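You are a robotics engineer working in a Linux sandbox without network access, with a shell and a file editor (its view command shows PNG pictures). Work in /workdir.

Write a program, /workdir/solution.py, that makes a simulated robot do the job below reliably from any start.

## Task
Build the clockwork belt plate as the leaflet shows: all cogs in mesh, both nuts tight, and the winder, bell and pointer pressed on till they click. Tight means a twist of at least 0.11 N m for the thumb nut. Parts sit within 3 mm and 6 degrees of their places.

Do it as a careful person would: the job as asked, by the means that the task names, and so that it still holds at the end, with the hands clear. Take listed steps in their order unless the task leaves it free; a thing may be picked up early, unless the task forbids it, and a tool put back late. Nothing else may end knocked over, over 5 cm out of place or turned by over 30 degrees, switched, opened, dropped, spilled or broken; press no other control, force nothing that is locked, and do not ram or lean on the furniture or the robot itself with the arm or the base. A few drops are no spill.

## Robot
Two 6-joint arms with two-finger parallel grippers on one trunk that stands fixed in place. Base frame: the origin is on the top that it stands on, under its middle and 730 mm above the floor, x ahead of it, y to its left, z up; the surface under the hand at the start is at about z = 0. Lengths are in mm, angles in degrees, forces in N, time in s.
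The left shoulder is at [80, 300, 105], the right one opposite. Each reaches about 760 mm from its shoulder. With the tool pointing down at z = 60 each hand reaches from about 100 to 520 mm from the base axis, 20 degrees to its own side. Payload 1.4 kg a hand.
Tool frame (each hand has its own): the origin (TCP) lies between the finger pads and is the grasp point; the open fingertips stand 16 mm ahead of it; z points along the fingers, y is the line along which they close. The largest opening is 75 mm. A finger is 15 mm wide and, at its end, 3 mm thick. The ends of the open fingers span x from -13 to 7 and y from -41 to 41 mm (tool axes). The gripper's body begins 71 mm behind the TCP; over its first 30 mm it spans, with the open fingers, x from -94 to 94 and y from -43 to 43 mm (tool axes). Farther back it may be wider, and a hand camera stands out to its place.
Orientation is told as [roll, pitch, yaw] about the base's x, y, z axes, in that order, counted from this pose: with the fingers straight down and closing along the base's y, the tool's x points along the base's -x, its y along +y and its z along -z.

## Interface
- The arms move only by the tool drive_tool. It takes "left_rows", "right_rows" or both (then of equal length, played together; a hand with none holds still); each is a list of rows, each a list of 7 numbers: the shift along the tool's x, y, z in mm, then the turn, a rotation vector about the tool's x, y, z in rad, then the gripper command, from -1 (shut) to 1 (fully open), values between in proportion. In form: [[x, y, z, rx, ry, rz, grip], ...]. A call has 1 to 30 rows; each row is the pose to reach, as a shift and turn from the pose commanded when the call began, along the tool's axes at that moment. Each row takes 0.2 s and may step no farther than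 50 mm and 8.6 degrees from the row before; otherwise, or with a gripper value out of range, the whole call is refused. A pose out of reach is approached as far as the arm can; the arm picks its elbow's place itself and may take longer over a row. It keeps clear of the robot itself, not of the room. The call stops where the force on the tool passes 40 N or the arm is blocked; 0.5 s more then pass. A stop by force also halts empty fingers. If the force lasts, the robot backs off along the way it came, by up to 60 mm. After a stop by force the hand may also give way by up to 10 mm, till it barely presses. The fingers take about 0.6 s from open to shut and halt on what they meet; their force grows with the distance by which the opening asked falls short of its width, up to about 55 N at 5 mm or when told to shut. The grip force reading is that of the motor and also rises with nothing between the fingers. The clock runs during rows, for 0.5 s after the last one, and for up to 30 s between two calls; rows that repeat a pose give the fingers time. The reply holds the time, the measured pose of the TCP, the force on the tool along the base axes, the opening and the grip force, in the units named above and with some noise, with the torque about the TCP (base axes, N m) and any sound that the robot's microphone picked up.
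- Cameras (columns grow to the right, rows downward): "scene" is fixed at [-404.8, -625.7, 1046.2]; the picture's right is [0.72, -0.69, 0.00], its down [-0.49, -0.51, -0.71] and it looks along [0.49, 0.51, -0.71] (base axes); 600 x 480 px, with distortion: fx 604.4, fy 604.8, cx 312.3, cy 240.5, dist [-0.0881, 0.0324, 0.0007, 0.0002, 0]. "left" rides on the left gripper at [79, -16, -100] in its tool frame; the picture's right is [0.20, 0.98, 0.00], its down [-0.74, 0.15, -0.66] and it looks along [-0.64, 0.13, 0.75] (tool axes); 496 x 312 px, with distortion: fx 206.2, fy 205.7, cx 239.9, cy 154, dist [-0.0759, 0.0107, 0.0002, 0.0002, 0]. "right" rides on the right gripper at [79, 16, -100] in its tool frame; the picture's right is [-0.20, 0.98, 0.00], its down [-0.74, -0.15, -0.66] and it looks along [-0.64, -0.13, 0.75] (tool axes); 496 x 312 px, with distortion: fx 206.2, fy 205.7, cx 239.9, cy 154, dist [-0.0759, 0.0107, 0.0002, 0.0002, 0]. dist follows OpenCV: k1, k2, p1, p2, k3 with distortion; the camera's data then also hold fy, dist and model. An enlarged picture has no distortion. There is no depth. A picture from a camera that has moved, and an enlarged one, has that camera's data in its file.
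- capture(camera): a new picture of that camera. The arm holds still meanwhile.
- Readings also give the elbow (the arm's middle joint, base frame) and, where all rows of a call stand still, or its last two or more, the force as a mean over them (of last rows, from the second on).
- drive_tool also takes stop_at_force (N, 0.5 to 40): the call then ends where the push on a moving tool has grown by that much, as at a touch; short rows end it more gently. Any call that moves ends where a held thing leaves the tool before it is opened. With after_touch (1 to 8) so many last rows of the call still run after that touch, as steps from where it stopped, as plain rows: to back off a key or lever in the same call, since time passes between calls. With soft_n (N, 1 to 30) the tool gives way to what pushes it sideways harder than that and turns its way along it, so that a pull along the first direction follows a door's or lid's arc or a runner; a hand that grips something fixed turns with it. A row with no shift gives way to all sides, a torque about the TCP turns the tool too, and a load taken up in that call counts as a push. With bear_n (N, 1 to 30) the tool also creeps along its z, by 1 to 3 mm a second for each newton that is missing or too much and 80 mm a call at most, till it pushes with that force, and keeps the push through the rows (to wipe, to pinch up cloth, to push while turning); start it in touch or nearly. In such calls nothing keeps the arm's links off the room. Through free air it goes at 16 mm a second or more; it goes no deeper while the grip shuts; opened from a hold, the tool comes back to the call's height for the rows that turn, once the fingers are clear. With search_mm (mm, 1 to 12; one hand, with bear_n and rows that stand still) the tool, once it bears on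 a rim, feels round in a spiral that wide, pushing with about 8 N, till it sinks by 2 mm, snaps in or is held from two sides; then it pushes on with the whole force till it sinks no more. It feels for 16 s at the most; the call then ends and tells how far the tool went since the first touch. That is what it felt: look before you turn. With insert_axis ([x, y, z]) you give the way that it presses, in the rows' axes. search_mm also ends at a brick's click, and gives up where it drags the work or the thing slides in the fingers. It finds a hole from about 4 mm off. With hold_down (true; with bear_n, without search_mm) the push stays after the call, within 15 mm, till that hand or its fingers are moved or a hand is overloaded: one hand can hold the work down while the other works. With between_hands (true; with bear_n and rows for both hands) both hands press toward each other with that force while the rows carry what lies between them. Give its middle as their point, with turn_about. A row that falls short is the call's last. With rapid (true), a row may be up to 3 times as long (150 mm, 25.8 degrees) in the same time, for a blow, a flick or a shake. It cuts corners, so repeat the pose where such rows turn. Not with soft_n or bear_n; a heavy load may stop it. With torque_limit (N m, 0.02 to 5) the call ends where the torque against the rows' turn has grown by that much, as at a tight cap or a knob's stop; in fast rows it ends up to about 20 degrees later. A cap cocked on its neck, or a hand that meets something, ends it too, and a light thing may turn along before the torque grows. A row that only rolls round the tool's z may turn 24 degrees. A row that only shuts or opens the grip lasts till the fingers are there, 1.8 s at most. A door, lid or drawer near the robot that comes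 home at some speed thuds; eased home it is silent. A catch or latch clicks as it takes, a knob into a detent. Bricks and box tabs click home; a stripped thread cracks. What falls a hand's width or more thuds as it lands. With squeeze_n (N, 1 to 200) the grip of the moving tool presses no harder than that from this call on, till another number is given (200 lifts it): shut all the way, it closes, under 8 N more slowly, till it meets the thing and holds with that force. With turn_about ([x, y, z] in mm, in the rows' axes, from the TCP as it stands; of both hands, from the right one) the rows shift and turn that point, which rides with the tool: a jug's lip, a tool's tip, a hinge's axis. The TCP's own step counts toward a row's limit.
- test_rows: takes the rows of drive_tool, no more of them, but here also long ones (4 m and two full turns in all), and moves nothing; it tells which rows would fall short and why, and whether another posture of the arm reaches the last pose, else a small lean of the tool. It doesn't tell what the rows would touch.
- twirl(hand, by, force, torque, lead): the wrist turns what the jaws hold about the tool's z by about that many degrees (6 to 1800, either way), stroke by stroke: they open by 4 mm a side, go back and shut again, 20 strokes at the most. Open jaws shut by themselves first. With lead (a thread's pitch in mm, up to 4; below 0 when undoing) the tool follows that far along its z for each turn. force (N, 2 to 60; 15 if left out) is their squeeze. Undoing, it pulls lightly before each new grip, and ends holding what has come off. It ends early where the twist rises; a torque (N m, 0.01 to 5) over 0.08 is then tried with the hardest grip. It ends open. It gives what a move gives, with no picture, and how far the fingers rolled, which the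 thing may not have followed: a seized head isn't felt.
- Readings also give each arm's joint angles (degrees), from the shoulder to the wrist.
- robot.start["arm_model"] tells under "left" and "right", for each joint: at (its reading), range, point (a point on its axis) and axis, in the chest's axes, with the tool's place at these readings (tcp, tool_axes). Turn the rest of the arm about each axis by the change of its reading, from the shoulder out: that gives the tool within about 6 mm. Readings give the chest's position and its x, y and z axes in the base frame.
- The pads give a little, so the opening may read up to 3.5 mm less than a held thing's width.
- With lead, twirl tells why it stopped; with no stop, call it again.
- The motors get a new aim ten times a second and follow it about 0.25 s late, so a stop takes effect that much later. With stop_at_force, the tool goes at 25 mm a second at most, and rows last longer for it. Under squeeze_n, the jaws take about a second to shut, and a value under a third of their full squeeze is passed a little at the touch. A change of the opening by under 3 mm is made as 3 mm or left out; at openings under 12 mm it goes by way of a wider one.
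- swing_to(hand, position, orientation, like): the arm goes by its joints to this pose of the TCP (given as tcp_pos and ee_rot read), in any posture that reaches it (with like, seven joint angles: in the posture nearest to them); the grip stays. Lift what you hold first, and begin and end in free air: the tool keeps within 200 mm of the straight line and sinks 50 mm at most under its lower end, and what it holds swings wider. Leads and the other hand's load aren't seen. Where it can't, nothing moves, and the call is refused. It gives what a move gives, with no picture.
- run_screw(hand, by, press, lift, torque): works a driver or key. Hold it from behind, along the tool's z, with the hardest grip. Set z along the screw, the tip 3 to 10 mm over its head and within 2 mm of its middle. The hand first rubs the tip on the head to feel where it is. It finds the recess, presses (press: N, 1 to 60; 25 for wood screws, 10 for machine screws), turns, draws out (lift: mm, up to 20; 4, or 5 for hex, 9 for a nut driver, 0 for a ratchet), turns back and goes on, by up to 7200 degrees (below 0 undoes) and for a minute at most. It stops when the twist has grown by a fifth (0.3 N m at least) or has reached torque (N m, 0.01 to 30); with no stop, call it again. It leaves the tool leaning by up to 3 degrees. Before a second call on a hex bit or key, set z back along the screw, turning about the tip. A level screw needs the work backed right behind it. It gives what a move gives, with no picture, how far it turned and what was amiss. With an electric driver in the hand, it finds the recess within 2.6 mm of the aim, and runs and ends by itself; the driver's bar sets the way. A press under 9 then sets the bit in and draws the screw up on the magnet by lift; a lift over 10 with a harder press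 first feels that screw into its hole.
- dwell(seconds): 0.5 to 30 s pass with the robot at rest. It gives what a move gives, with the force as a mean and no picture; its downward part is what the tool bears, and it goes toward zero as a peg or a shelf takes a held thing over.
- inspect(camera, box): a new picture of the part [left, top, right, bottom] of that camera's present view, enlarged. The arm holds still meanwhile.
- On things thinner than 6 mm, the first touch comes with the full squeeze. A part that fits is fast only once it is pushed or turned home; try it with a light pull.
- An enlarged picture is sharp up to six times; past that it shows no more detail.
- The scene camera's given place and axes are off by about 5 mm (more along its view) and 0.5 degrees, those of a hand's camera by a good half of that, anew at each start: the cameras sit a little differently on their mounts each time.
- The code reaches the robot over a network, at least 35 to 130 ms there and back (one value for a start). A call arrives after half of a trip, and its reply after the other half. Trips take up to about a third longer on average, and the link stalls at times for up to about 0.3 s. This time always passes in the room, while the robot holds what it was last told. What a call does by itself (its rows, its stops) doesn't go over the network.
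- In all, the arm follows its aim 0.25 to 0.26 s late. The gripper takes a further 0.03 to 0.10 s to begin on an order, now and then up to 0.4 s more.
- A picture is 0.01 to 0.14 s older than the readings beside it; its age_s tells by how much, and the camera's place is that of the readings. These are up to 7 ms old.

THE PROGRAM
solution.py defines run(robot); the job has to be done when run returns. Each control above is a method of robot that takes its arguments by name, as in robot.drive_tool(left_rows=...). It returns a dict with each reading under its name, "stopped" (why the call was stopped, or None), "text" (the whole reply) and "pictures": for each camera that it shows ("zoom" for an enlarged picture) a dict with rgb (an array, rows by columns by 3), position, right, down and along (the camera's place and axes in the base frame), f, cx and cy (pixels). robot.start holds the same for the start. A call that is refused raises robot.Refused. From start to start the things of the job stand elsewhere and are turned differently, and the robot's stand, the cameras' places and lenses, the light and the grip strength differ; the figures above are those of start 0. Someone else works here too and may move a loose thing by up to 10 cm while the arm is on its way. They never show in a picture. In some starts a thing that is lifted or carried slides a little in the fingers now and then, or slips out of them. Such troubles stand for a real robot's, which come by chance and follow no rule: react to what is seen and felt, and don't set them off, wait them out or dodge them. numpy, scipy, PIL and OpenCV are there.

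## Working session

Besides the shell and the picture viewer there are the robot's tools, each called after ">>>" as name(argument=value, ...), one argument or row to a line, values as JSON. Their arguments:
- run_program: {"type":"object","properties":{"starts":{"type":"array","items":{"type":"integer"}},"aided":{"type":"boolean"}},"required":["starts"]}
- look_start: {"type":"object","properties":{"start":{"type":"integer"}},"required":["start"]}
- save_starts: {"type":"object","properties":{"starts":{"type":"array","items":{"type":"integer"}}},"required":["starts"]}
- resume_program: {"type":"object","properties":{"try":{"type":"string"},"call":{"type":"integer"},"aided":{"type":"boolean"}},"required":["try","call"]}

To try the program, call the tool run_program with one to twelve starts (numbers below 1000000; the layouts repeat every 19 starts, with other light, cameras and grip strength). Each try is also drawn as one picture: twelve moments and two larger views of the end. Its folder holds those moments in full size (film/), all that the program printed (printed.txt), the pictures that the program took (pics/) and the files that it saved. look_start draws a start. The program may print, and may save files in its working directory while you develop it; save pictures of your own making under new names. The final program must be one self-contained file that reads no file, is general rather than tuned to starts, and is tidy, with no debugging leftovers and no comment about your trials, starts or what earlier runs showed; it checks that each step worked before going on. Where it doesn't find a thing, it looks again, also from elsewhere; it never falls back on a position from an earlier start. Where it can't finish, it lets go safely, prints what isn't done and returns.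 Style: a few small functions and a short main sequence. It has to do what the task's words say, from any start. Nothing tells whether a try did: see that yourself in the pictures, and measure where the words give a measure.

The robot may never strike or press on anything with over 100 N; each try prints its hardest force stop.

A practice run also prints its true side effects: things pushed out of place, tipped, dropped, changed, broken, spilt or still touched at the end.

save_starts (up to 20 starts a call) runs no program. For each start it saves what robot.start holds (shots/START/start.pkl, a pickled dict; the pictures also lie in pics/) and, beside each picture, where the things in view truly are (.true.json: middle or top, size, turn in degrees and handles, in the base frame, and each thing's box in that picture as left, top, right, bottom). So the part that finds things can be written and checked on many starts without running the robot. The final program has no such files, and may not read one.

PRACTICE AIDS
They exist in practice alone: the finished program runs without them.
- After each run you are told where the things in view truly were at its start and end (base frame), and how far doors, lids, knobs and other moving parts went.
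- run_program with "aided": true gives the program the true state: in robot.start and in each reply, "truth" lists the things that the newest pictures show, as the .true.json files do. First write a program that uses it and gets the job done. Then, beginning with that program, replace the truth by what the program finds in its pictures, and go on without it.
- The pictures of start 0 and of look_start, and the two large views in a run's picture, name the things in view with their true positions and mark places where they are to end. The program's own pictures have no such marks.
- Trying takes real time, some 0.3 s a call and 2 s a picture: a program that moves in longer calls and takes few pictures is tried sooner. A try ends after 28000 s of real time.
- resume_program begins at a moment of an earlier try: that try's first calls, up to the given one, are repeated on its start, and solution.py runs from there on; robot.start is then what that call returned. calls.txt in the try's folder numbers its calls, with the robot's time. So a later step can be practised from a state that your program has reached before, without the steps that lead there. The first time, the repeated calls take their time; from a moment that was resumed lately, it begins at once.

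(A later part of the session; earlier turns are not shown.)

```bash
cd /workdir; cat src/i_skill.py src/j_fit.py src/k_main.py
```

```text
# ---------------------------------------------------------------- looking closely

def outline_points(part, pose, margin=4.0):
    points = part.shape.edges[:, :3]
    return apply(pose, (points[::5, None] + corners([-margin] * 3, [margin] * 3) * 0.6).reshape(-1, 3))


def lookout(bench, arm, spot, columns):
    """The effort and the joint angles for a look down at a spot."""
    x, y, _ = spot - arm_base(arm.hand)
    poses = [shift(*spot[:2]) @ turn(Z, math.degrees(math.atan2(y, x)) + yaw) @ DOWN for yaw in (0, 45, -45, 90, -90)]
    return min(((effort(bench, arm, columns, arm.pose_at(q), 0, 75) + 0.01 * math.hypot(x, y), q)
                for q in map(arm.raised, poses)), key=lambda option: option[0])


def sweep(bench, part):
    """Looks for a part with the hands' cameras, first where the scene camera sees worst."""
    columns = bench.columns(part)
    starts = [spot for name, spot in bench.missed if name == part.name] or [arm_base("left")]
    spots = [apply(bench.board, spot) for spot in grid(*SEARCH_AREA, 135)]
    for spot in sorted(spots, key=lambda spot: norm(spot - starts[-1])):
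        cost, q, arm = min(((*lookout(bench, arm, spot, columns), arm) for arm in bench.arms),
                           key=lambda option: option[0] + 4 * option[2].parked)
        if cost == math.inf:
            continue
        take_over(bench, arm)
        arm.opening = 75.0
        arm.travel(q)
        view = arm.look(spot + corners([-130, -130, 0], [130, 130, 30]), 0.5)
        cover(view, bench.landmarks(), bench.plate)
        for other in bench.parts:
            if other.pose is not None and not other.on_pin and view.grain(other.pose[:3, 3]) > 0.1:
                cover(view, other.shape, other.pose)
        search(bench, view, [other for other in bench.parts if other.pose is None and not other.on_pin],
               [spot + near for near in grid([-130, -130], [130, 130], 90)])
        if part.pose is not None:
            return


def sight_loose(bench, arm, part):
    """Looks closely at a loose part and notes its pose; gives by how much the arm sees it too high."""
    view = arm.look(outline_points(part, part.pose, 20), 0.3)
    pose, share = find_part(view, part, bench, [centre(part, part.pose)], 22, [3, 3, 3, 2, 2, 10])
    if share < SURE or abs(pose[2, 3] - grounded(view, part, bench, pose)[2, 3]) > 15:
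        bench.missed.append((part.name, part.pose[:3, 3]))
        part.pose = None
        raise Trouble(f"the {part.name} is not where it was")
    if part.radius < 30:
        pose = refine(arm.look(outline_points(part, pose), 0.15), part.shape, pose, [2, 2, 2, 2, 2, 5])
    error = pose[2, 3] - grounded(view, part, bench, pose)[2, 3]
    part.pose = shift(z=-error) @ (levelled(pose, pose[2, 3]) if tilt(pose) < 5 else pose)
    print("  loose", pose[:3, 3], error)
    return error


def sight_held(arm, part):
    """Sees anew how a part sits in the hand."""
    expected = arm.pose @ arm.grip
    view = arm.look(outline_points(part, expected), 0.3 if part.kind == "bar" else max(0.12, part.radius / 120))
    pose, share = find_held(view, part, expected, pitch_axis=arm.pose[:3, 1])
    if share < SURE - 0.1:
        raise Trouble(f"the {part.name} is not seen in the hand")
    arm.grip = inv(arm.pose) @ pose


def sight_on_pin(bench, arm, part):
    """Looks at a part on its pin and notes its pose; gives by how much the arm sees it too high."""
    view, plate = sight_plate(bench, arm)
    bench.plate, home = levelled(plate), plate @ part.home(part.yaw)
    pose, share = find_held(view, part, home, (1, 1, 3, 1, 1, 15))
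    if share > SURE - 0.1:
        sight, middle = unit(apply(pose, part.height / 2 * Z) - view.eye), apply(home, part.height / 2 * Z)
        (height, _), miss, *_ = np.linalg.lstsq(np.column_stack([Z, -sight]), view.eye - middle)
        print("  check", share, height, miss, tilt(inv(home) @ pose), heading(inv(plate) @ pose))
        if miss < 5:
            part.yaw, part.unseen = heading(inv(plate) @ pose), 0
            part.pose = levelled(plate @ part.home(part.yaw), part.seat + height)
            return home[2, 3] - part.seat
    part.unseen += 1
    if part.unseen > 1 and not (part.fast and part.kind in (*CAPS, "nut")):
        part.pose, part.yaw, part.fast, part.unseen = None, None, False, 0
    raise Trouble(f"the {part.name} is not seen on its pin")


# ---------------------------------------------------------------- picking and putting

def close_on(arm, width, pose):
    """Shuts the fingers on a part that is at this pose."""
    grip = inv(arm.pose) @ pose
    arm.set_opening(0)
    if abs(arm.width + 1.5 - width) > 3.5:
        arm.set_opening(width + 2 * SPARE)
        raise Trouble("the fingers missed the part")
    grip[1, 3] = 0
    arm.grip = grip


def grab(bench, arm, errand, sight):
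    """Looks at the errand's part from just over it and takes it; gives by how much the arm sees it too high."""
    take_over(bench, arm)
    part = errand.part
    for attempt in range(4):
        _, grasp, width = errand.grasp(arm, part.pose)
        if grasp is None:
            raise Trouble(f"there is no way to take the {part.name}")
        hover = arm.raised(grasp, grasp[2, 3] + 35)
        if attempt == 3 or attempt and abs(hover - arm.q).max() < 17:
            break
        arm.opening = 75.0
        arm.travel(hover)
        error = sight(bench, arm, part)
    arm.opening = width + 2 * SPARE
    arm.approach(shift(z=error) @ grasp, rise=20, tolerance=1.2, tries=3)
    close_on(arm, width, shift(z=error) @ part.pose)
    return error


def pick(bench, arm, errand):
    grab(bench, arm, errand, sight_loose)
    spot = errand.part.pose[:2, 3]
    for other in bench.parts:  # its twin may have been noted at the same place
        if other.pose is not None and not other.on_pin and norm(other.pose[:2, 3] - spot) < 10:
            other.pose = None
    arm.lift(20)
    sight_held(arm, errand.part)


def let_go(arm, height=25):
    arm.set_opening(arm.width + 8.5)
    arm.grip = None
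    arm.lift(height)


def put_down(arm, errand):
    cost, target = errand.target(arm, arm.grip, arm.width)
    if cost == math.inf:
        raise Trouble(f"there is no place for the {errand.part.name}")
    goal = target @ inv(arm.grip)
    arm.travel(arm.joints_for(shift(z=20) @ goal))
    arm.slide(shift(z=-6) @ goal)
    let_go(arm)
    errand.part.pose = target


def fetch(bench, part):
    """Gives an arm that holds the part in a way that suits its pin; it may have to be put elsewhere first."""
    for _ in range(3):
        errand = mounting(bench, part)
        cost, arm = errand.best_arm(part.pose)
        print(part.name, part.pose[:3, 3], arm.hand, cost)
        if cost < 29:
            pick(bench, arm, errand)
            return arm
        arm, errand = plan_relay(bench, part)
        pick(bench, arm, errand)
        put_down(arm, errand)
    raise Trouble(f"the {part.name} stays out of reach")
# ---------------------------------------------------------------- fitting

TIGHT = 0.28  # N m; well over what is asked, as the reading is a rough one
BEARING = 12.0  # N; keeps the plate from turning along with a nut
# For each cog: its teeth, the cog on the plate that they mesh with, and that one's teeth.
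MESHES = {"copper double cog": [(12, "large gold cog", 24)],
          "middle silver cog": [(16, "copper double cog", 20), (16, "gold double cog", 10)],
          "single copper cog": [(20, "gold double cog", 16)],
          "small silver cog": [(12, "single copper cog", 20)]}


def partner_yaw(pin, yaw, teeth, partner_pin, partner_teeth):
    x, y, _ = np.subtract(PINS[partner_pin], PINS[pin])
    bearing = math.degrees(math.atan2(y, x))
    return bearing + 180 + (teeth * (bearing - yaw) - 180) / partner_teeth


def meshing_yaw(bench, part, yaw):
    """The yaw close to this one at which a cog's teeth fall between those of the cogs on the plate."""
    cogs = {other.name: (other.pin, other.yaw) for other in bench.parts}
    wishes = [(teeth, partner_yaw(*cogs[other], other_teeth, part.pin, teeth))
              for teeth, other, other_teeth in MESHES.get(part.name, ())]
    if part.name == "gold double cog":  # leaves room for the cog that goes between it and the copper one
        between = partner_yaw(*cogs["copper double cog"], 20, "back middle", 16)
        wishes = [(10, partner_yaw("back middle", between, 16, part.pin, 10))]
    if not wishes:
        return yaw
    phase = sum(np.exp(1j * math.radians(teeth * (wish - yaw))) for teeth, wish in wishes)
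    return yaw + np.angle(phase, deg=True) / wishes[0][0]


def height_over(arm, pose):
    """How far the held part still is over this pose."""
    return (arm.pose @ arm.grip)[2, 3] - pose[2, 3]


def thread_on(bench, arm, part):
    """Carries a held part over its pin and starts it on it; gives its home as the arm sees it."""
    _, home = mounting(bench, part).target(arm, arm.grip, arm.width)
    yaw = meshing_yaw(bench, part, heading(inv(bench.plate) @ home))
    goal = bench.plate @ part.home(yaw) @ inv(arm.grip)
    arm.travel(arm.joints_for(shift(z=part.drop + 17) @ goal))
    arm.approach(shift(z=part.drop + 8) @ goal, 10, tries=1)
    for along, across in (0, 0), (1.8, 0), (-1.8, 0), (0, 0), (3.4, 0), (-3.4, 0), (0, 1.5), (0, -1.5):
        before = arm.grip
        sight_held(arm, part)
        view, plate = sight_plate(bench, arm, held=part)
        bench.plate = levelled(plate)
        yaw = meshing_yaw(bench, part, yaw + heading(inv(before) @ arm.grip) * (part.kind == "cog"))
        home = plate @ part.home(yaw)
        sight = unit((home - view.pose)[:3, 3] * [1, 1, 0])  # depth is what a camera tells worst
        home = shift(*along * sight + across * np.cross(Z, sight)) @ home
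        goal = shift(z=part.drop) @ home @ inv(arm.grip)
        holes = [apply(arm.grip, y * Y) for y in ((-76, 76) if part.kind == "bar" else (0,))]
        arm.approach(shift(z=3) @ goal, 12, holes, 0.7, 4)
        print("  aim", apply(arm.pose, np.array(holes)) - apply(goal, np.array(holes)))
        arm.slide(shift(z=-6) @ goal, speed=3)
        print("  depth", part.drop - height_over(arm, home), (arm.pose @ arm.grip - home)[:2, 3])
        if part.drop - height_over(arm, home) > (1.5 if part.kind in CAPS else 2.5):
            part.yaw, part.pose = yaw, bench.plate @ part.home(yaw)
            return home
        arm.lift(13)
    raise Trouble(f"the {part.name} does not go on its pin")


def seat(bench, arm, part, home):
    """Lowers a part to its seat; a cog that lands on teeth is lifted and turned a little."""
    pitch = 360 / MESHES[part.name][0][0] if part.name in MESHES else 0
    for step in (0, 0.2, -0.2, 0.4, -0.4, 0.1, -0.1, 0.3, -0.3, 0.5) if pitch else (0, 0):
        goal = home @ turn(Z, step * pitch) @ inv(arm.grip)
        if step:
            arm.slide(at(arm.pose_at(arm.goal), goal[:3, 3] + 8.5 * Z), rest=0)
            arm.slide(shift(z=8.5) @ goal, rest=0)
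        arm.slide(shift(z=-1.5) @ goal, speed=4)
        print("  seat", step, height_over(arm, home), arm.reply[arm.hand + "_force"])
        if height_over(arm, home) < 3:
            return True
    return False


def press(bench, arm, part, home):
    """Turns a cap its way and pushes it down, harder and harder; True if it clicks."""
    clicks = arm.clicks
    sight_held(arm, part)
    arm.slide(shift(z=1.5) @ home @ inv(arm.grip), speed=4)
    for force in 8, 14, 18, 22, 26, 29:
        arm.send([arm.aim] * 3, push=[force - 3, force, force])
        print("  press", force, height_over(arm, home), (arm.pose @ arm.grip - home)[:2, 3], heading(inv(home) @ arm.pose @ arm.grip), arm.reply[arm.hand + "_force"])
        if arm.clicks > clicks:
            break
    arm.send([arm.aim] * 3, push=[force * 2 / 3, force / 3, 0])
    return arm.clicks > clicks


def stroke_range(arm, grasp):
    """The longest run of clockwise turns of a grasp about its own axis that the arm can follow."""
    bearing = heading(grasp @ DOWN) - SIDE[arm.hand] * arm.joints_for(grasp)[5]
    poses = [at(turn(Z, bearing + angle), grasp[:3, 3]) @ DOWN for angle in range(112, -113, -7)]
    runs = itertools.groupby(poses, key=lambda pose: slack(arm.joints_for(pose)) > 3)
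    return max((list(run) for fine, run in runs if fine), key=len, default=[grasp])


def twist(arm):
    """The clockwise torque that the hand puts on what it holds."""
    return arm.reply[arm.hand + "_torque"][2]


def tighten(arm):
    """Turns on in small steps for as long as the nut resists; True once it is tight."""
    for _ in range(15):
        last = twist(arm)
        arm.move([arm.joints_for(arm.pose_at(arm.goal) @ turn(Z, 4))], rest=2, free=False, push=BEARING)
        print("  twist", twist(arm), arm.aim - arm.q, arm.q[5])
        if min(last, twist(arm)) > TIGHT or twist(arm) < 0.1:
            break
    return min(last, twist(arm)) > TIGHT


def stroke(arm, poses, pace):
    """Turns a held nut through these poses of the tool, bearing down on it; True if it has come tight."""
    route = [arm.joints_for(pose) for pose in poses[::-pace][::-1]]
    for _ in range(10):
        route = [q for q in route if (arm.q[5] - q[5]) * SIDE[arm.hand] > 4]
        if not route:
            return False
        arm.send([arm.aim], push=BEARING)
        try:
            arm.move(route, spin=25, free=False, push=BEARING, torque_limit=TIGHT + 0.04)
            if twist(arm) < 0.13:
                return False
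        except Stopped:
            arm.send([arm.aim], push=BEARING)
        if tighten(arm):
            return True
    return False


def screw_down(bench, arm, part, home):
    """Runs a held nut down its post, stroke by stroke; True once it is tight."""
    poses, left = stroke_range(arm, arm.pose), 360 * height_over(arm, home)
    for _ in range(40):
        first = arm.q[5]
        tight = stroke(arm, poses, 2 if left > 200 else 1)
        left -= abs(arm.q[5] - first)
        print("  stroke", first, arm.q[5], left, twist(arm))
        arm.send([arm.aim])
        if tight:
            return True
        arm.set_opening(part.hold.width + 2 * SPARE)
        grasp = bench.plate @ part.home(0) @ shift(z=21.5) @ DOWN
        arm.move([arm.joints_for(shift(z=4) @ pose) for pose in stroke_range(arm, grasp)[::3][::-1]], spin=25)
        _, plate = sight_plate(bench, arm)
        bench.plate = levelled(plate)
        poses = stroke_range(arm, plate @ part.home(0) @ shift(z=21.5) @ DOWN)
        arm.approach(poses[0], 9, tolerance=1.8, tries=2)
        close_on(arm, part.hold.width, plate @ part.home(0))
        poses = [shift(*(arm.pose - poses[0])[:3, 3]) @ pose for pose in poses]
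    return False


def take_on_pin(bench, part):
    """Grips a part from above that sits on its pin; gives the arm and the part's home as that arm sees it."""
    def final_yaw():
        return {"bar": 0, "pointer": -90, "winder": 180 * round(part.yaw / 180)}.get(part.kind, part.yaw)

    errand = Errand(bench, part, [bench.plate @ part.home(final_yaw())], 10)
    cost, arm = errand.best_arm(part.pose)
    error = grab(bench, arm, errand, sight_on_pin)
    return arm, shift(*part.pose[:2, 3], part.seat + error) @ turn(Z, heading(bench.plate) + final_yaw())


def fit(bench, part):
    """Brings a part to its pin, or takes it anew there, and makes it fast; then looks whether it is home."""
    if part.on_pin:
        arm, home = take_on_pin(bench, part)
    else:
        arm = fetch(bench, part)
        home = thread_on(bench, arm, part)
    upright = tilt(arm.grip) > (176 if part.kind == "nut" else 140)
    if upright:
        part.fast |= (screw_down if part.kind == "nut" else press if part.kind in CAPS else seat)(bench, arm, part, home)
    part.yaw = heading(inv(bench.plate) @ arm.pose @ arm.grip)
    let_go(arm, part.drop + 10)
    sight_on_pin(bench, arm, part)
    part.fitted = part.fast and part.pose[2, 3] < part.seat + 2.5
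    if upright and not part.fitted:
        raise Trouble(f"the {part.name} has not gone home")
# ---------------------------------------------------------------- the job

TRIES = 7


def locate(bench, part):
    for look in survey, sweep, survey:
        if part.pose is None:
            survey(bench) if look is survey else sweep(bench, part)
    if part.pose is None:
        raise Trouble(f"the {part.name} is not found")


def free_hands(bench, part):
    """Puts down what a hand still holds, unless it is on its pin, and lifts the open hands."""
    for arm in bench.arms:
        if arm.opening == 0 and arm.width > 2 and not part.on_pin:
            arm.slide(at(arm.pose, np.r_[arm.pose[:2, 3], max(arm.pose[2, 3], 100)]))
            put_down(arm, Errand(bench, part, [pose for poses in free_places(bench, part) for pose in poses[::2]], 22))
        elif not arm.parked:
            arm.grip = None
            arm.set_opening(max(arm.opening, arm.width + 8.5))
            arm.move([arm.raised(arm.pose)], speed=15)


def install(bench, part):
    clear = True
    while not part.fitted:
        if part.setbacks == TRIES:
            raise Trouble(f"the {part.name} could not be fitted")
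        try:
            clear or free_hands(bench, part)
            clear = True
            locate(bench, part)
            fit(bench, part)
        except (Trouble, bench.robot.Refused) as trouble:
            print(f"Setback: {trouble}.")
            part.setbacks, clear = part.setbacks + 1, False
    bench.missed.clear()
```

```bash
cd /workdir; for f in dev/log.py dev/m1.py dev/x3.py dev/ed.py dev/lib.py dev/t_plan.py res.sh lg.sh build.py; do echo "#### $f"; cat $f; done; ls dev runs; nproc
```

```text
#### dev/log.py
# ---- development logging
import pickle, os
np.set_printoptions(precision=2,suppress=True,linewidth=200)
_N=[0]; _T0=time.time(); _print=print
def print(*a,**k):
    with open('log.txt','a') as f: _print(*a,file=f)
def _shot(view,shape,pose,tag,size=420):
    u=projected(view,shape,pose)[1] if pose is not None else np.zeros((0,2))
    im=view.rgb[:,:,::-1].copy(); k=2 if im.shape[1]<700 else 1
    im=cv2.resize(im,None,fx=k,fy=k,interpolation=cv2.INTER_CUBIC)
    for p in (u+.5)*k-.5: cv2.circle(im,tuple(int(x) for x in np.round(p*16)),14,(255,255,0),-1,cv2.LINE_AA,4)
    _N[0]+=1; name=f'v{_N[0]:03d}_{tag}'.replace(' ','_'); cv2.imwrite(name+'.jpg',im); return name
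def _keep(_name,view,**k):
    pickle.dump(dict(png=cv2.imencode('.png',view.rgb)[1],pose=view.pose,focal=view.focal,centre=view.centre,
        screens=[getattr(s,'keywords',None) for s in view.screens],**k),open(_name+'.pkl','wb'))
_fh=find_held
def find_held(view,part,expected,*a,**k):
    pose,share=_fh(view,part,expected,*a,**k); n=_shot(view,part.shape,pose,'held '+part.name); _keep(n,view,expected=expected,found=pose,name=part.name)
    print('   ',n,'%.2f'%share,None if pose is None else np.r_[pose[:3,3]-expected[:3,3],to_vector(inv(expected)@pose)[3:]]); return pose,share
_fp=find_plate
def find_plate(view,shape,guesses,reach,*a,**k):
    pose,share=_fp(view,shape,guesses,reach,*a,**k)
    if reach<=15:
        n=_shot(view,shape,pose,'plate'); print('   ',n,'%.2f'%share,to_vector(pose),len(projected(view,shape,pose)[0]))
    return pose,share
_fq=find_part
def find_part(view,part,bench,spots,reach,*a,**k):
    pose,share=_fq(view,part,bench,spots,reach,*a,**k)
    if reach>15:
        n='scene '+part.name
        if view.focal<2000 and view.eye[2]<500: n=_shot(view,part.shape,pose,'loose '+part.name); _keep(n,view,spots=spots,plate=bench.plate,found=pose,name=part.name)
        print('   ',n,'%.2f'%share,None if pose is None else (pose[:3,3],round(tilt(pose),1)))
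    return pose,share
_se=search
def search(bench,view,*a,**k):
    if view.eye[2]>500 and not os.path.exists('mosaic.pkl'): _keep('mosaic',view,plate=bench.plate)
    return _se(bench,view,*a,**k)
_cal=calibrate
def calibrate(bench,arm):
    _cal(bench,arm); print('    errors',arm.hand,arm.errors,[apply(arm.mount,t)-FINGERTIP for t in arm.finger_sightings])
class Counted:
    def __init__(s,robot,n=0): s.t=0; print(time.ctime()); s.r,s.n,s.start,s.Refused=robot,n,robot.start,robot.Refused
    def __getattr__(s,name):
        f=getattr(s.r,name)
        def call(**k):
            r=f(**k); s.n+=1; s.t=r.get('time',s.t)
            extra=[l for l in r['text'].split('\n') if not l.startswith(('left','right','time:','chest'))]
            if name not in('inspect','capture') and (extra or r.get('stopped')): print('    !',s.n,name,r.get('stopped'),extra)
            return r
        return call
def save_state(bench,i):
    r=bench.robot; bench.robot=None
    for a in bench.arms: a.robot=None
    st=dict(plate=bench.plate,parts=[(p.pose,p.yaw,p.fast,p.fitted) for p in bench.parts],arms=[dict(a.__dict__) for a in bench.arms],n=r.n,i=i,start=r.start,extra={k:v for k,v in bench.__dict__.items() if k not in('robot','parts','arms','plate')})
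    pickle.dump(st,open(f'state{i:02d}.pkl','wb')); bench.robot=r
    for a in bench.arms: a.robot=r
    print(f'== step {i} {bench.parts[i].name if i<15 else ""}: call {r.n}, {time.time()-_T0:.0f} s, sim {r.t:.0f}')
def load_state(robot,path):
    st=pickle.load(open(path,'rb')); r=Counted(robot,st['n']); r.start=st['start']
    b=Bench.__new__(Bench); b.robot,b.parts,b.plate,b.arms=r,leaflet(),st['plate'],[]; b.__dict__.update(st['extra'])
    for p,t in zip(b.parts,st['parts']): p.pose,p.yaw,p.fast,p.fitted=t
    for d in st['arms']:
        a=Arm.__new__(Arm); a.__dict__.update(d); a.robot=r; a.command=d.get('command',a.aim); b.arms.append(a)
    return b,st['i']
def truth(robot,*names):
    r=robot.capture(camera='left'); r2=robot.capture(camera='scene'); seen=[]
    T=r.get('truth',[]),r2.get('truth',[])
    for t in T:
        for o in (t if isinstance(t,list) else t.get('things',[])):
            line=(o['name'],o.get('centre'),o.get('yaw'),o.get('tilt'))
            if any(n in o['name'] for n in names) and line not in seen: seen.append(line)
    print('    truth',seen)
_SL=[]; _send=Arm.send
def _s2(self,aims,**k):
    try: _send(self,aims,**k)
    finally:
        _SL.append((self.hand,self.q,self.command,self.reply[self.hand+'_force'],self.reply[self.hand+'_torque'])); pass
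Arm.send=_s2
#### dev/m1.py
def run(robot):
    bench=Bench(Counted(robot))
    for i,part in enumerate(bench.parts):
        save_state(bench,i); install(bench,part)
    save_state(bench,15)
    for arm in bench.arms: arm.park()
#### dev/x3.py
def run(robot):
    bench=Bench(Counted(robot))
    for i in 12,13,14:
        save_state(bench,i)
        try: install(bench,bench.parts[i])
        except Trouble as e:
            print(e); free_hands(bench,bench.parts[i])
    save_state(bench,15)
    for arm in bench.arms: arm.park()
TRIES=3
#### dev/ed.py
def sub(f,a,b,n=1):
    import glob; f=glob.glob(f'/workdir/src/{f}_*.py')[0] if len(f)==1 else f
    s=open(f).read(); assert a in s,(f,a); open(f,'w').write(s.replace(a,b) if n==0 else s.replace(a,b,n))
def cut(f,a,b,new):
    import glob; f=glob.glob(f'/workdir/src/{f}_*.py')[0] if len(f)==1 else f
    s=open(f).read(); i=s.index(a); j=s.index(b,i) if b else len(s); open(f,'w').write(s[:i]+new+s[j:])
#### dev/lib.py
import glob,pickle,sys,time,json
def load(letters):
    g={}
    for p in letters:
        for f in glob.glob(f'/workdir/src/{p}_*.py'): exec(compile(open(f).read(),f,'exec'),g)
    return g
globals().update({k:v for k,v in load('abcdefghijk').items() if not k.startswith('__')})
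np.set_printoptions(precision=2,suppress=True,linewidth=200)
def picview(p,pose=None): return View(np.maximum(p['rgb'],1),camera_pose(p) if pose is None else pose,p['f'],np.array([p['cx'],p['cy']]))
def overlay(v,items,size=400,margin=15,box=None):
    U=[projected(v,s,T)[1] for s,T in items]; A=np.vstack(U+[v.pixels(T[:3,3])[None] for s,T in items])
    c=(A.min(0)+A.max(0))/2; h=np.ptp(A,axis=0).max()/2+margin; k=size/2/h
    M=np.array([[k,0,size/2-k*c[0]],[0,k,size/2-k*c[1]]])
    im=cv2.warpAffine(v.rgb[:,:,::-1].copy(),M,(size,size),flags=cv2.INTER_CUBIC)
    for u,col in zip(U,itertools.cycle([(255,255,0),(255,0,255),(0,255,0)])):
        for p in u@M[:,:2].T+M[:,2]: cv2.circle(im,tuple(int(x) for x in np.round(p*16)),14,col,-1,cv2.LINE_AA,4)
    return im
def sheet(ims,cols,name='/workdir/view/a.png'):
    ims=list(ims)
    while len(ims)%cols: ims.append(0*ims[0])
    cv2.imwrite(name,np.vstack([np.hstack(ims[i:i+cols]) for i in range(0,len(ims),cols)]))
def label(im,t):
    cv2.putText(im,t,(3,14),0,.45,(0,0,0),3); cv2.putText(im,t,(3,14),0,.45,(255,255,255),1); return im
def bundle(views,poses,make,par,free,doubt,reaches=(1.2,.8,.5,.4,.4,.4),sig=1.):
    par=dict(par); g0=list(poses); poses=list(poses); ch=np.zeros((len(poses),6))
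    for reach in reaches:
        Js,rs,Ws,wins=[],[],[],[]
        sh=make(**par)
        alts=[make(**{**par,f:par[f]+1e-3}) for f in free]
        for i,(v,T) in enumerate(zip(views,poses)):
            P,u,n=projected(v,sh,T); gr=v.grain(T[:3,3]); win=max(1.5,reach/gr)
            o,s=v.edges(u,n,round(win)); J=np.zeros((len(P),len(free)+6*len(poses)))
            for k,a in enumerate(alts):
                u2=projected(v,a,T)[1]; j=norm(u[:,None]-u2[None],axis=2).argmin(1); d=((u2[j]-u)*n).sum(1)/1e-3
                J[:,k]=np.where(abs(d)<30/gr,d,0)
            ac=np.column_stack([((v.pixels(P+.01*a)-u)*n).sum(1)/.01 for a in(X,Y,Z)])
            S=np.hstack([ac,np.radians(np.cross(P-T[:3,3],ac))]); J[:,len(free)+6*i:][:,:6]=S
            Js.append(J); rs.append(o+S@ch[i]); Ws.append(np.minimum(s/.5,1)**2*4); wins.append(0*o+win)
        J=np.vstack(Js); r,W,win=map(np.concatenate,(rs,Ws,wins)); x=np.r_[np.zeros(len(free)),ch.ravel()]
        pr=np.diag(1/np.square(np.r_[[sig]*len(free),np.tile(doubt,len(poses))]))
        for it in range(5):
            w=W/(1+((r-J@x)/(.5*win))**2)**2; x=np.linalg.solve(J.T*w@J+pr,J.T*w@r)
        for k,f in enumerate(free): par[f]+=x[k]
        ch=x[len(free):].reshape(-1,6); poses=[at(turn(c[3:],1)@G,G[:3,3]+c[:3]) for c,G in zip(ch,g0)]
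    print({k:round(float(v),2) for k,v in par.items()},'rms %.2f'%np.sqrt((w*(r-J@x)**2).sum()/w.sum()),[round(float(agreement(v,make(**par),T).mean()),2) for v,T in zip(views,poses)])
    return par,poses
#### dev/t_plan.py
exec(open('/workdir/dev/lib.py').read())
class FakeArm(Arm):
    def __init__(s,hand): s.hand=hand; s.lens=np.eye(4); s.set_errors(np.zeros(15)); s.goal=s.rest=np.zeros(6)
def layout(n):
    th={}
    for c in('scene','left','right'):
        for t in json.load(open(f'/workdir/shots/{n}/pics/000_{c}.true.json'))['things']: th[(t['name'],tuple(t['centre']))]=t
    th=list(th.values()); b=Bench.__new__(Bench); b.parts=leaflet(); b.arms=[FakeArm(h) for h in SIDE]; b.missed=[]
    c=[t for t in th if 'plate' in t['name']][0]['centre']; b.board=b.plate=shift(c[0]+1.1,c[1]-.5)
    for p in b.parts:
        t=next((t for t in th if t['name']==p.name),None)
        if t is None: continue
        th.remove(t); c=t['centre']; z=t['foot_top_z'][0]
        if t['tilt']>5 and p.kind!='winder': z=9
        if p.kind=='winder': z=float(min(9,ground(b,np.array(c))))
        p.pose=shift(c[0],c[1],z)@turn(Z,t['yaw']+(90 if p.kind in('bar','winder') else 0))
        if p.kind=='winder': p.pose=p.pose@ON_ITS_SIDE
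    return b
def lean(T): return '%+.0f'%math.copysign(180-tilt(T),-T[2,0])
if __name__=='__main__':
  kinds=[a for a in sys.argv[1:] if not a.isdigit()]
  for n in [int(a) for a in sys.argv[1:] if a.isdigit()] or range(19):
    b=layout(n); out=[]; t0=time.time()
    for p in b.parts:
        if p.pose is not None and (not kinds or p.kind in kinds):
            def show(e,pose):
                c,a=e.best_arm(pose); s='%s%.0f'%(a.hand[0],c); h=None
                if c<99:
                    _,g,w=e.grasp(a,pose); h=e.target(a,inv(g)@pose,w)[1]; G=h@inv(pose)@g
                    if kinds: s+=' (w%.0f pick %s put %s yaw %.0f)'%(w,lean(g),lean(G),heading(h))
                return c,s,h
            c,s,h=show(mounting(b,p),p.pose); s=p.kind[:3]+' '+s
            if c>=29:
                try:
                    a,e=plan_relay(b,p); c,s2,h=show(e,p.pose); s+=' relay '+s2+' + '+show(mounting(b,p),h)[1]
                except Trouble as e: s+=' FAIL '
            out.append(s)
        p.pose=None; p.yaw=-90*(p.kind=='pointer'); p.fitted=True
    print(n,'%.0fs'%(time.time()-t0),', '.join(out),flush=True)
#### res.sh
#!/bin/bash
# res.sh rundir step last [template]
sed "s#STATE#$1/state$(printf %02d $2).pkl#; s#LAST#$3#" /workdir/dev/${4:-r}.py > /workdir/dev/_r.py
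cd /workdir && python3 build.py $(ls src/*.py) dev/log.py dev/_r.py && grep "== step $2 " runs/$1/log.txt
#### lg.sh
#!/usr/bin/env python3
import sys,glob,re
d=sorted(glob.glob('/workdir/runs/'+sys.argv[1])+glob.glob('/workdir/runs/'+sys.argv[1]+'_*'))[0]
a=sys.argv[2] if len(sys.argv)>2 else '.'; b=sys.argv[3] if len(sys.argv)>3 else None
on=False
for l in open(d+'/log.txt'):
    if on and b and re.search(b,l): break
    on=on or bool(re.search(a,l))
    if not on or l.startswith('    scene') and float(re.search(r' (-?\d\.\d\d) ',l).group(1))>.6: continue
    l=re.sub(r'np\.float64|array','',l); l=re.sub(r'(\.\d\d)\d+',r'\1',l); l=re.sub(r'[(),]','',l); l=re.sub(r' +',' ',l)
    l=l.replace('the commanded pose is now the measured one','').replace('butterfly_','').replace('[ ','[').replace(' ]',']')
    print(l.rstrip()[:150])
#### build.py
import sys,glob
parts=sys.argv[1:]
out=[]
for p in parts:
    if len(p)==1: p=glob.glob(f'/workdir/src/{p}_*.py')[0]
    out.append(open(p).read().rstrip('\n'))
open('/workdir/solution.py','w').write('\n\n\n'.join(out)+'\n')
dev:
_r.py
c1.py
c2.py
c3.py
calarm.py
calarm2.py
calplate.py
calplate2.py
dims.py
dims2.py
e1.py
e2.py
e3.py
e4.py
ed.py
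fing.py
fing2.py
fr.py
kin.py
lib.py
log.py
m1.py
misc.py
r.py
selfc.py
t2.py
t_find.py
t_plan.py
undef.py
vis0.py
x1.py
x2.py
x3.py
x4.py
x5.py
x6.py

runs:
002_start1
003_start8
004_start3
005_start8
006_start16
006_start6
006_start9
007_start9
008_start16
008_start9
009_start0
009_start7
010_start16
011_start16
012_start9
013_start9
014_start9
015_start9
016_start9
017_start9
018_start9
019_start9
020_start9
021_start16
021_start4
021_start9
022_start0
022_start7
023_start0
023_start1
023_start10
023_start14
023_start16
023_start18
023_start3
023_start7
024_start10
025_start1
025_start10
025_start5
2
```

```bash
cd /workdir; ./lg.sh 023_start16 'butterfly winder \[' | head -24; echo ----; ./lg.sh 023_start18 'butterfly winder \[' | head -24; echo; grep -il "left the\|slipped\|leaves" runs/*/log.txt; grep -h "    ! " runs/02[1-4]*/log.txt | grep -v "commanded pose is now" | cut -c1-200 | sed 's/! [0-9]*//' | sort | uniq -c | sort -rn | head -20
```

```text
butterfly winder [301.58 -297.56 17.45] left inf
 v003_plate 0.72 [316.6 50.91 -1.99 0.99 1.27 -2.37] 881
 v004_plate 0.73 [325.97 56.26 -0.21 0.39 0.04 -0.37] 1009
 v005_plate 0.73 [329.57 52.3 0.61 0.15 0.01 0.48] 887
 v006_plate 0.65 [327.7 54.43 0.63 0.3 0.23 -0.62] 870
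 v007_plate 0.73 [328.58 51.06 -0.9 -0.18 0.18 0.04] 763
 errors right [-0.11 0.1 0.15 -0.13 1.49 -2.52 7.31 8.29 0.18 -0.83 0.82 -4.42 -0.05 0.14 0.03] [[2.85 1.79 -4.95] [-0.03 -0.18 0.15] [-0.15 -0.17 0.3
 v008_loose_winder 0.86 [296.82 -298.4 16.08] 102.0
 loose [296.82 -298.4 16.08] -1.32
 v009_held_winder 0.88 [-1.83 -0.06 0.31 -0.02 -1.86 4.73]
Setback: there is no place for the butterfly winder.
Setback: there is no place for the butterfly winder.
Setback: there is no place for the butterfly winder.
the butterfly winder could not be fitted
----
butterfly winder [395.41 -89.25 17.33] left inf
 v003_plate 0.85 [313.42 95.4 4.33 -2.22 1.49 0.13] 892
 v004_plate 0.76 [319.89 107.97 -0.44 -0.16 0.11 -0.02] 911
 v005_plate 0.82 [319.25 107.68 0.11 -0.07 -0.09 0.57] 824
 v006_plate 0.79 [319.63 108.7 -0.53 0.06 -0.13 -0.] 949
 v007_plate 0.79 [319.14 107.07 -0.33 -0.13 -0.22 0.08] 838
 errors left [0.81 -0.18 0.18 0.24 2.82 0.21 1.38 5.52 -0.1 -0.67 -2.87 2.14 -0.04 -0.03 -0.11] [[0.03 0.04 -0.05] [0.04 0.05 -0.02] [0.02 0.05 0.02]]
 v008_loose_winder 0.83 [394.23 -91.6 19.02] 102.3
 loose [394.23 -91.6 19.02] 1.55
 v009_held_winder 0.81 [-0.42 0.48 1.26 0.3 -1.25 -1.78]
Setback: there is no place for the butterfly winder.
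Setback: there is no place for the butterfly winder.
Setback: there is no place for the butterfly winder.
the butterfly winder could not be fitted

runs/021_start9/log.txt
runs/023_start1/log.txt
runs/023_start10/log.txt
     15      drive_tool None ['heard: snap']
```

```bash
cd /workdir; grep -n -i -B3 -A3 "left the\|slipped\|leaves" runs/021_start9/log.txt runs/023_start1/log.txt runs/023_start10/log.txt | cut -c1-230 | sed 's/runs.//' | head -70; ls runs/023_start1 | head -30
```

```text
021_start9/log.txt-27-    v008_loose_red_pointer 0.76 (array([495.16,  64.68,  12.15]), 0.8)
021_start9/log.txt-28-  loose [495.11  64.73  12.11] 3.111564539324993
021_start9/log.txt-29-    v009_held_red_pointer 0.75 [ 0.31  2.47 -2.39  0.47  0.19 -2.98]
021_start9/log.txt:30:    ! 63 drive_tool stopped in row 4 (left hand): the held thing left the tool; the commanded pose is now the measured one ['stopped in row 4 (left hand): the held thing left the tool; the commanded pose
021_start9/log.txt:31:Setback: the left arm stopped: stopped in row 4 (left hand): the held thing left the tool; the commanded pose is now the measured one.
021_start9/log.txt-32-    v010_plate 0.79 [315.4  153.61  -0.05  -0.     0.     0.43] 1028
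021_start9/log.txt-33-    scene gold double cog 0.78 (array([339.94, 318.91,   8.79]), 0.2)
021_start9/log.txt-34-    scene large gold cog 0.94 (array([342.38, -21.22,   9.59]), 0.1)
--
023_start1/log.txt-60-silver bell [511.75 142.91   9.5 ] left 1.6065322328945573
023_start1/log.txt-61-    v026_loose_silver_bell 0.76 (array([511.25, 143.53,   8.03]), 0.3)
023_start1/log.txt-62-  loose [511.26 143.56   8.08] -0.9226395417666922
023_start1/log.txt:63:    ! 126 drive_tool stopped in row 4 (left hand): the held thing left the tool; the commanded pose is now the measured one ['stopped in row 4 (left hand): the held thing left the tool; the commanded pos
023_start1/log.txt:64:Setback: the left arm stopped: stopped in row 4 (left hand): the held thing left the tool; the commanded pose is now the measured one.
023_start1/log.txt-65-    v027_plate 0.77 [326.24  49.46  -0.05   0.01   0.03  -0.94] 1206
023_start1/log.txt-66-    scene copper double cog 0.86 (array([380.57, 341.11,   8.64]), 0.3)
023_start1/log.txt-67-    scene silver bell 0.74 (array([517.63, 147.84,   9.36]), 0.6)
--
023_start10/log.txt-64-silver bell [492.41 346.69   9.  ] left 0.9027239554445157
023_start10/log.txt-65-    v024_loose_silver_bell 0.83 (array([493.86, 348.2 ,   7.89]), 0.7)
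023_start10/log.txt-66-  loose [493.84 348.25   7.82] -1.1787168796770162
023_start10/log.txt:67:    ! 124 drive_tool stopped in row 2 (left hand): the held thing left the tool; the commanded pose is now the measured one ['stopped in row 2 (left hand): the held thing left the tool; the commanded po
023_start10/log.txt:68:Setback: the left arm stopped: stopped in row 2 (left hand): the held thing left the tool; the commanded pose is now the measured one.
023_start10/log.txt-69-the silver bell could not be fitted
023_start10/log.txt-70-== step 14 red pointer: call 127, 587 s, sim 210
023_start10/log.txt-71-red pointer [431.58 280.02   8.77] left 4.010327193659813
calls.txt
film
film.png
log.txt
mosaic.pkl
pics
printed.txt
solution.py
state12.pkl
state13.pkl
state14.pkl
state15.pkl
v001_plate.jpg
v002_plate.jpg
v003_plate.jpg
v004_plate.jpg
v005_plate.jpg
v006_plate.jpg
v007_plate.jpg
v008_loose_butterfly_winder.jpg
v008_loose_butterfly_winder.pkl
v009_held_butterfly_winder.jpg
v009_held_butterfly_winder.pkl
v010_plate.jpg
v011_plate.jpg
v012_plate.jpg
v013_plate.jpg
v014_plate.jpg
v015_loose_butterfly_winder.jpg
v015_loose_butterfly_winder.pkl
```

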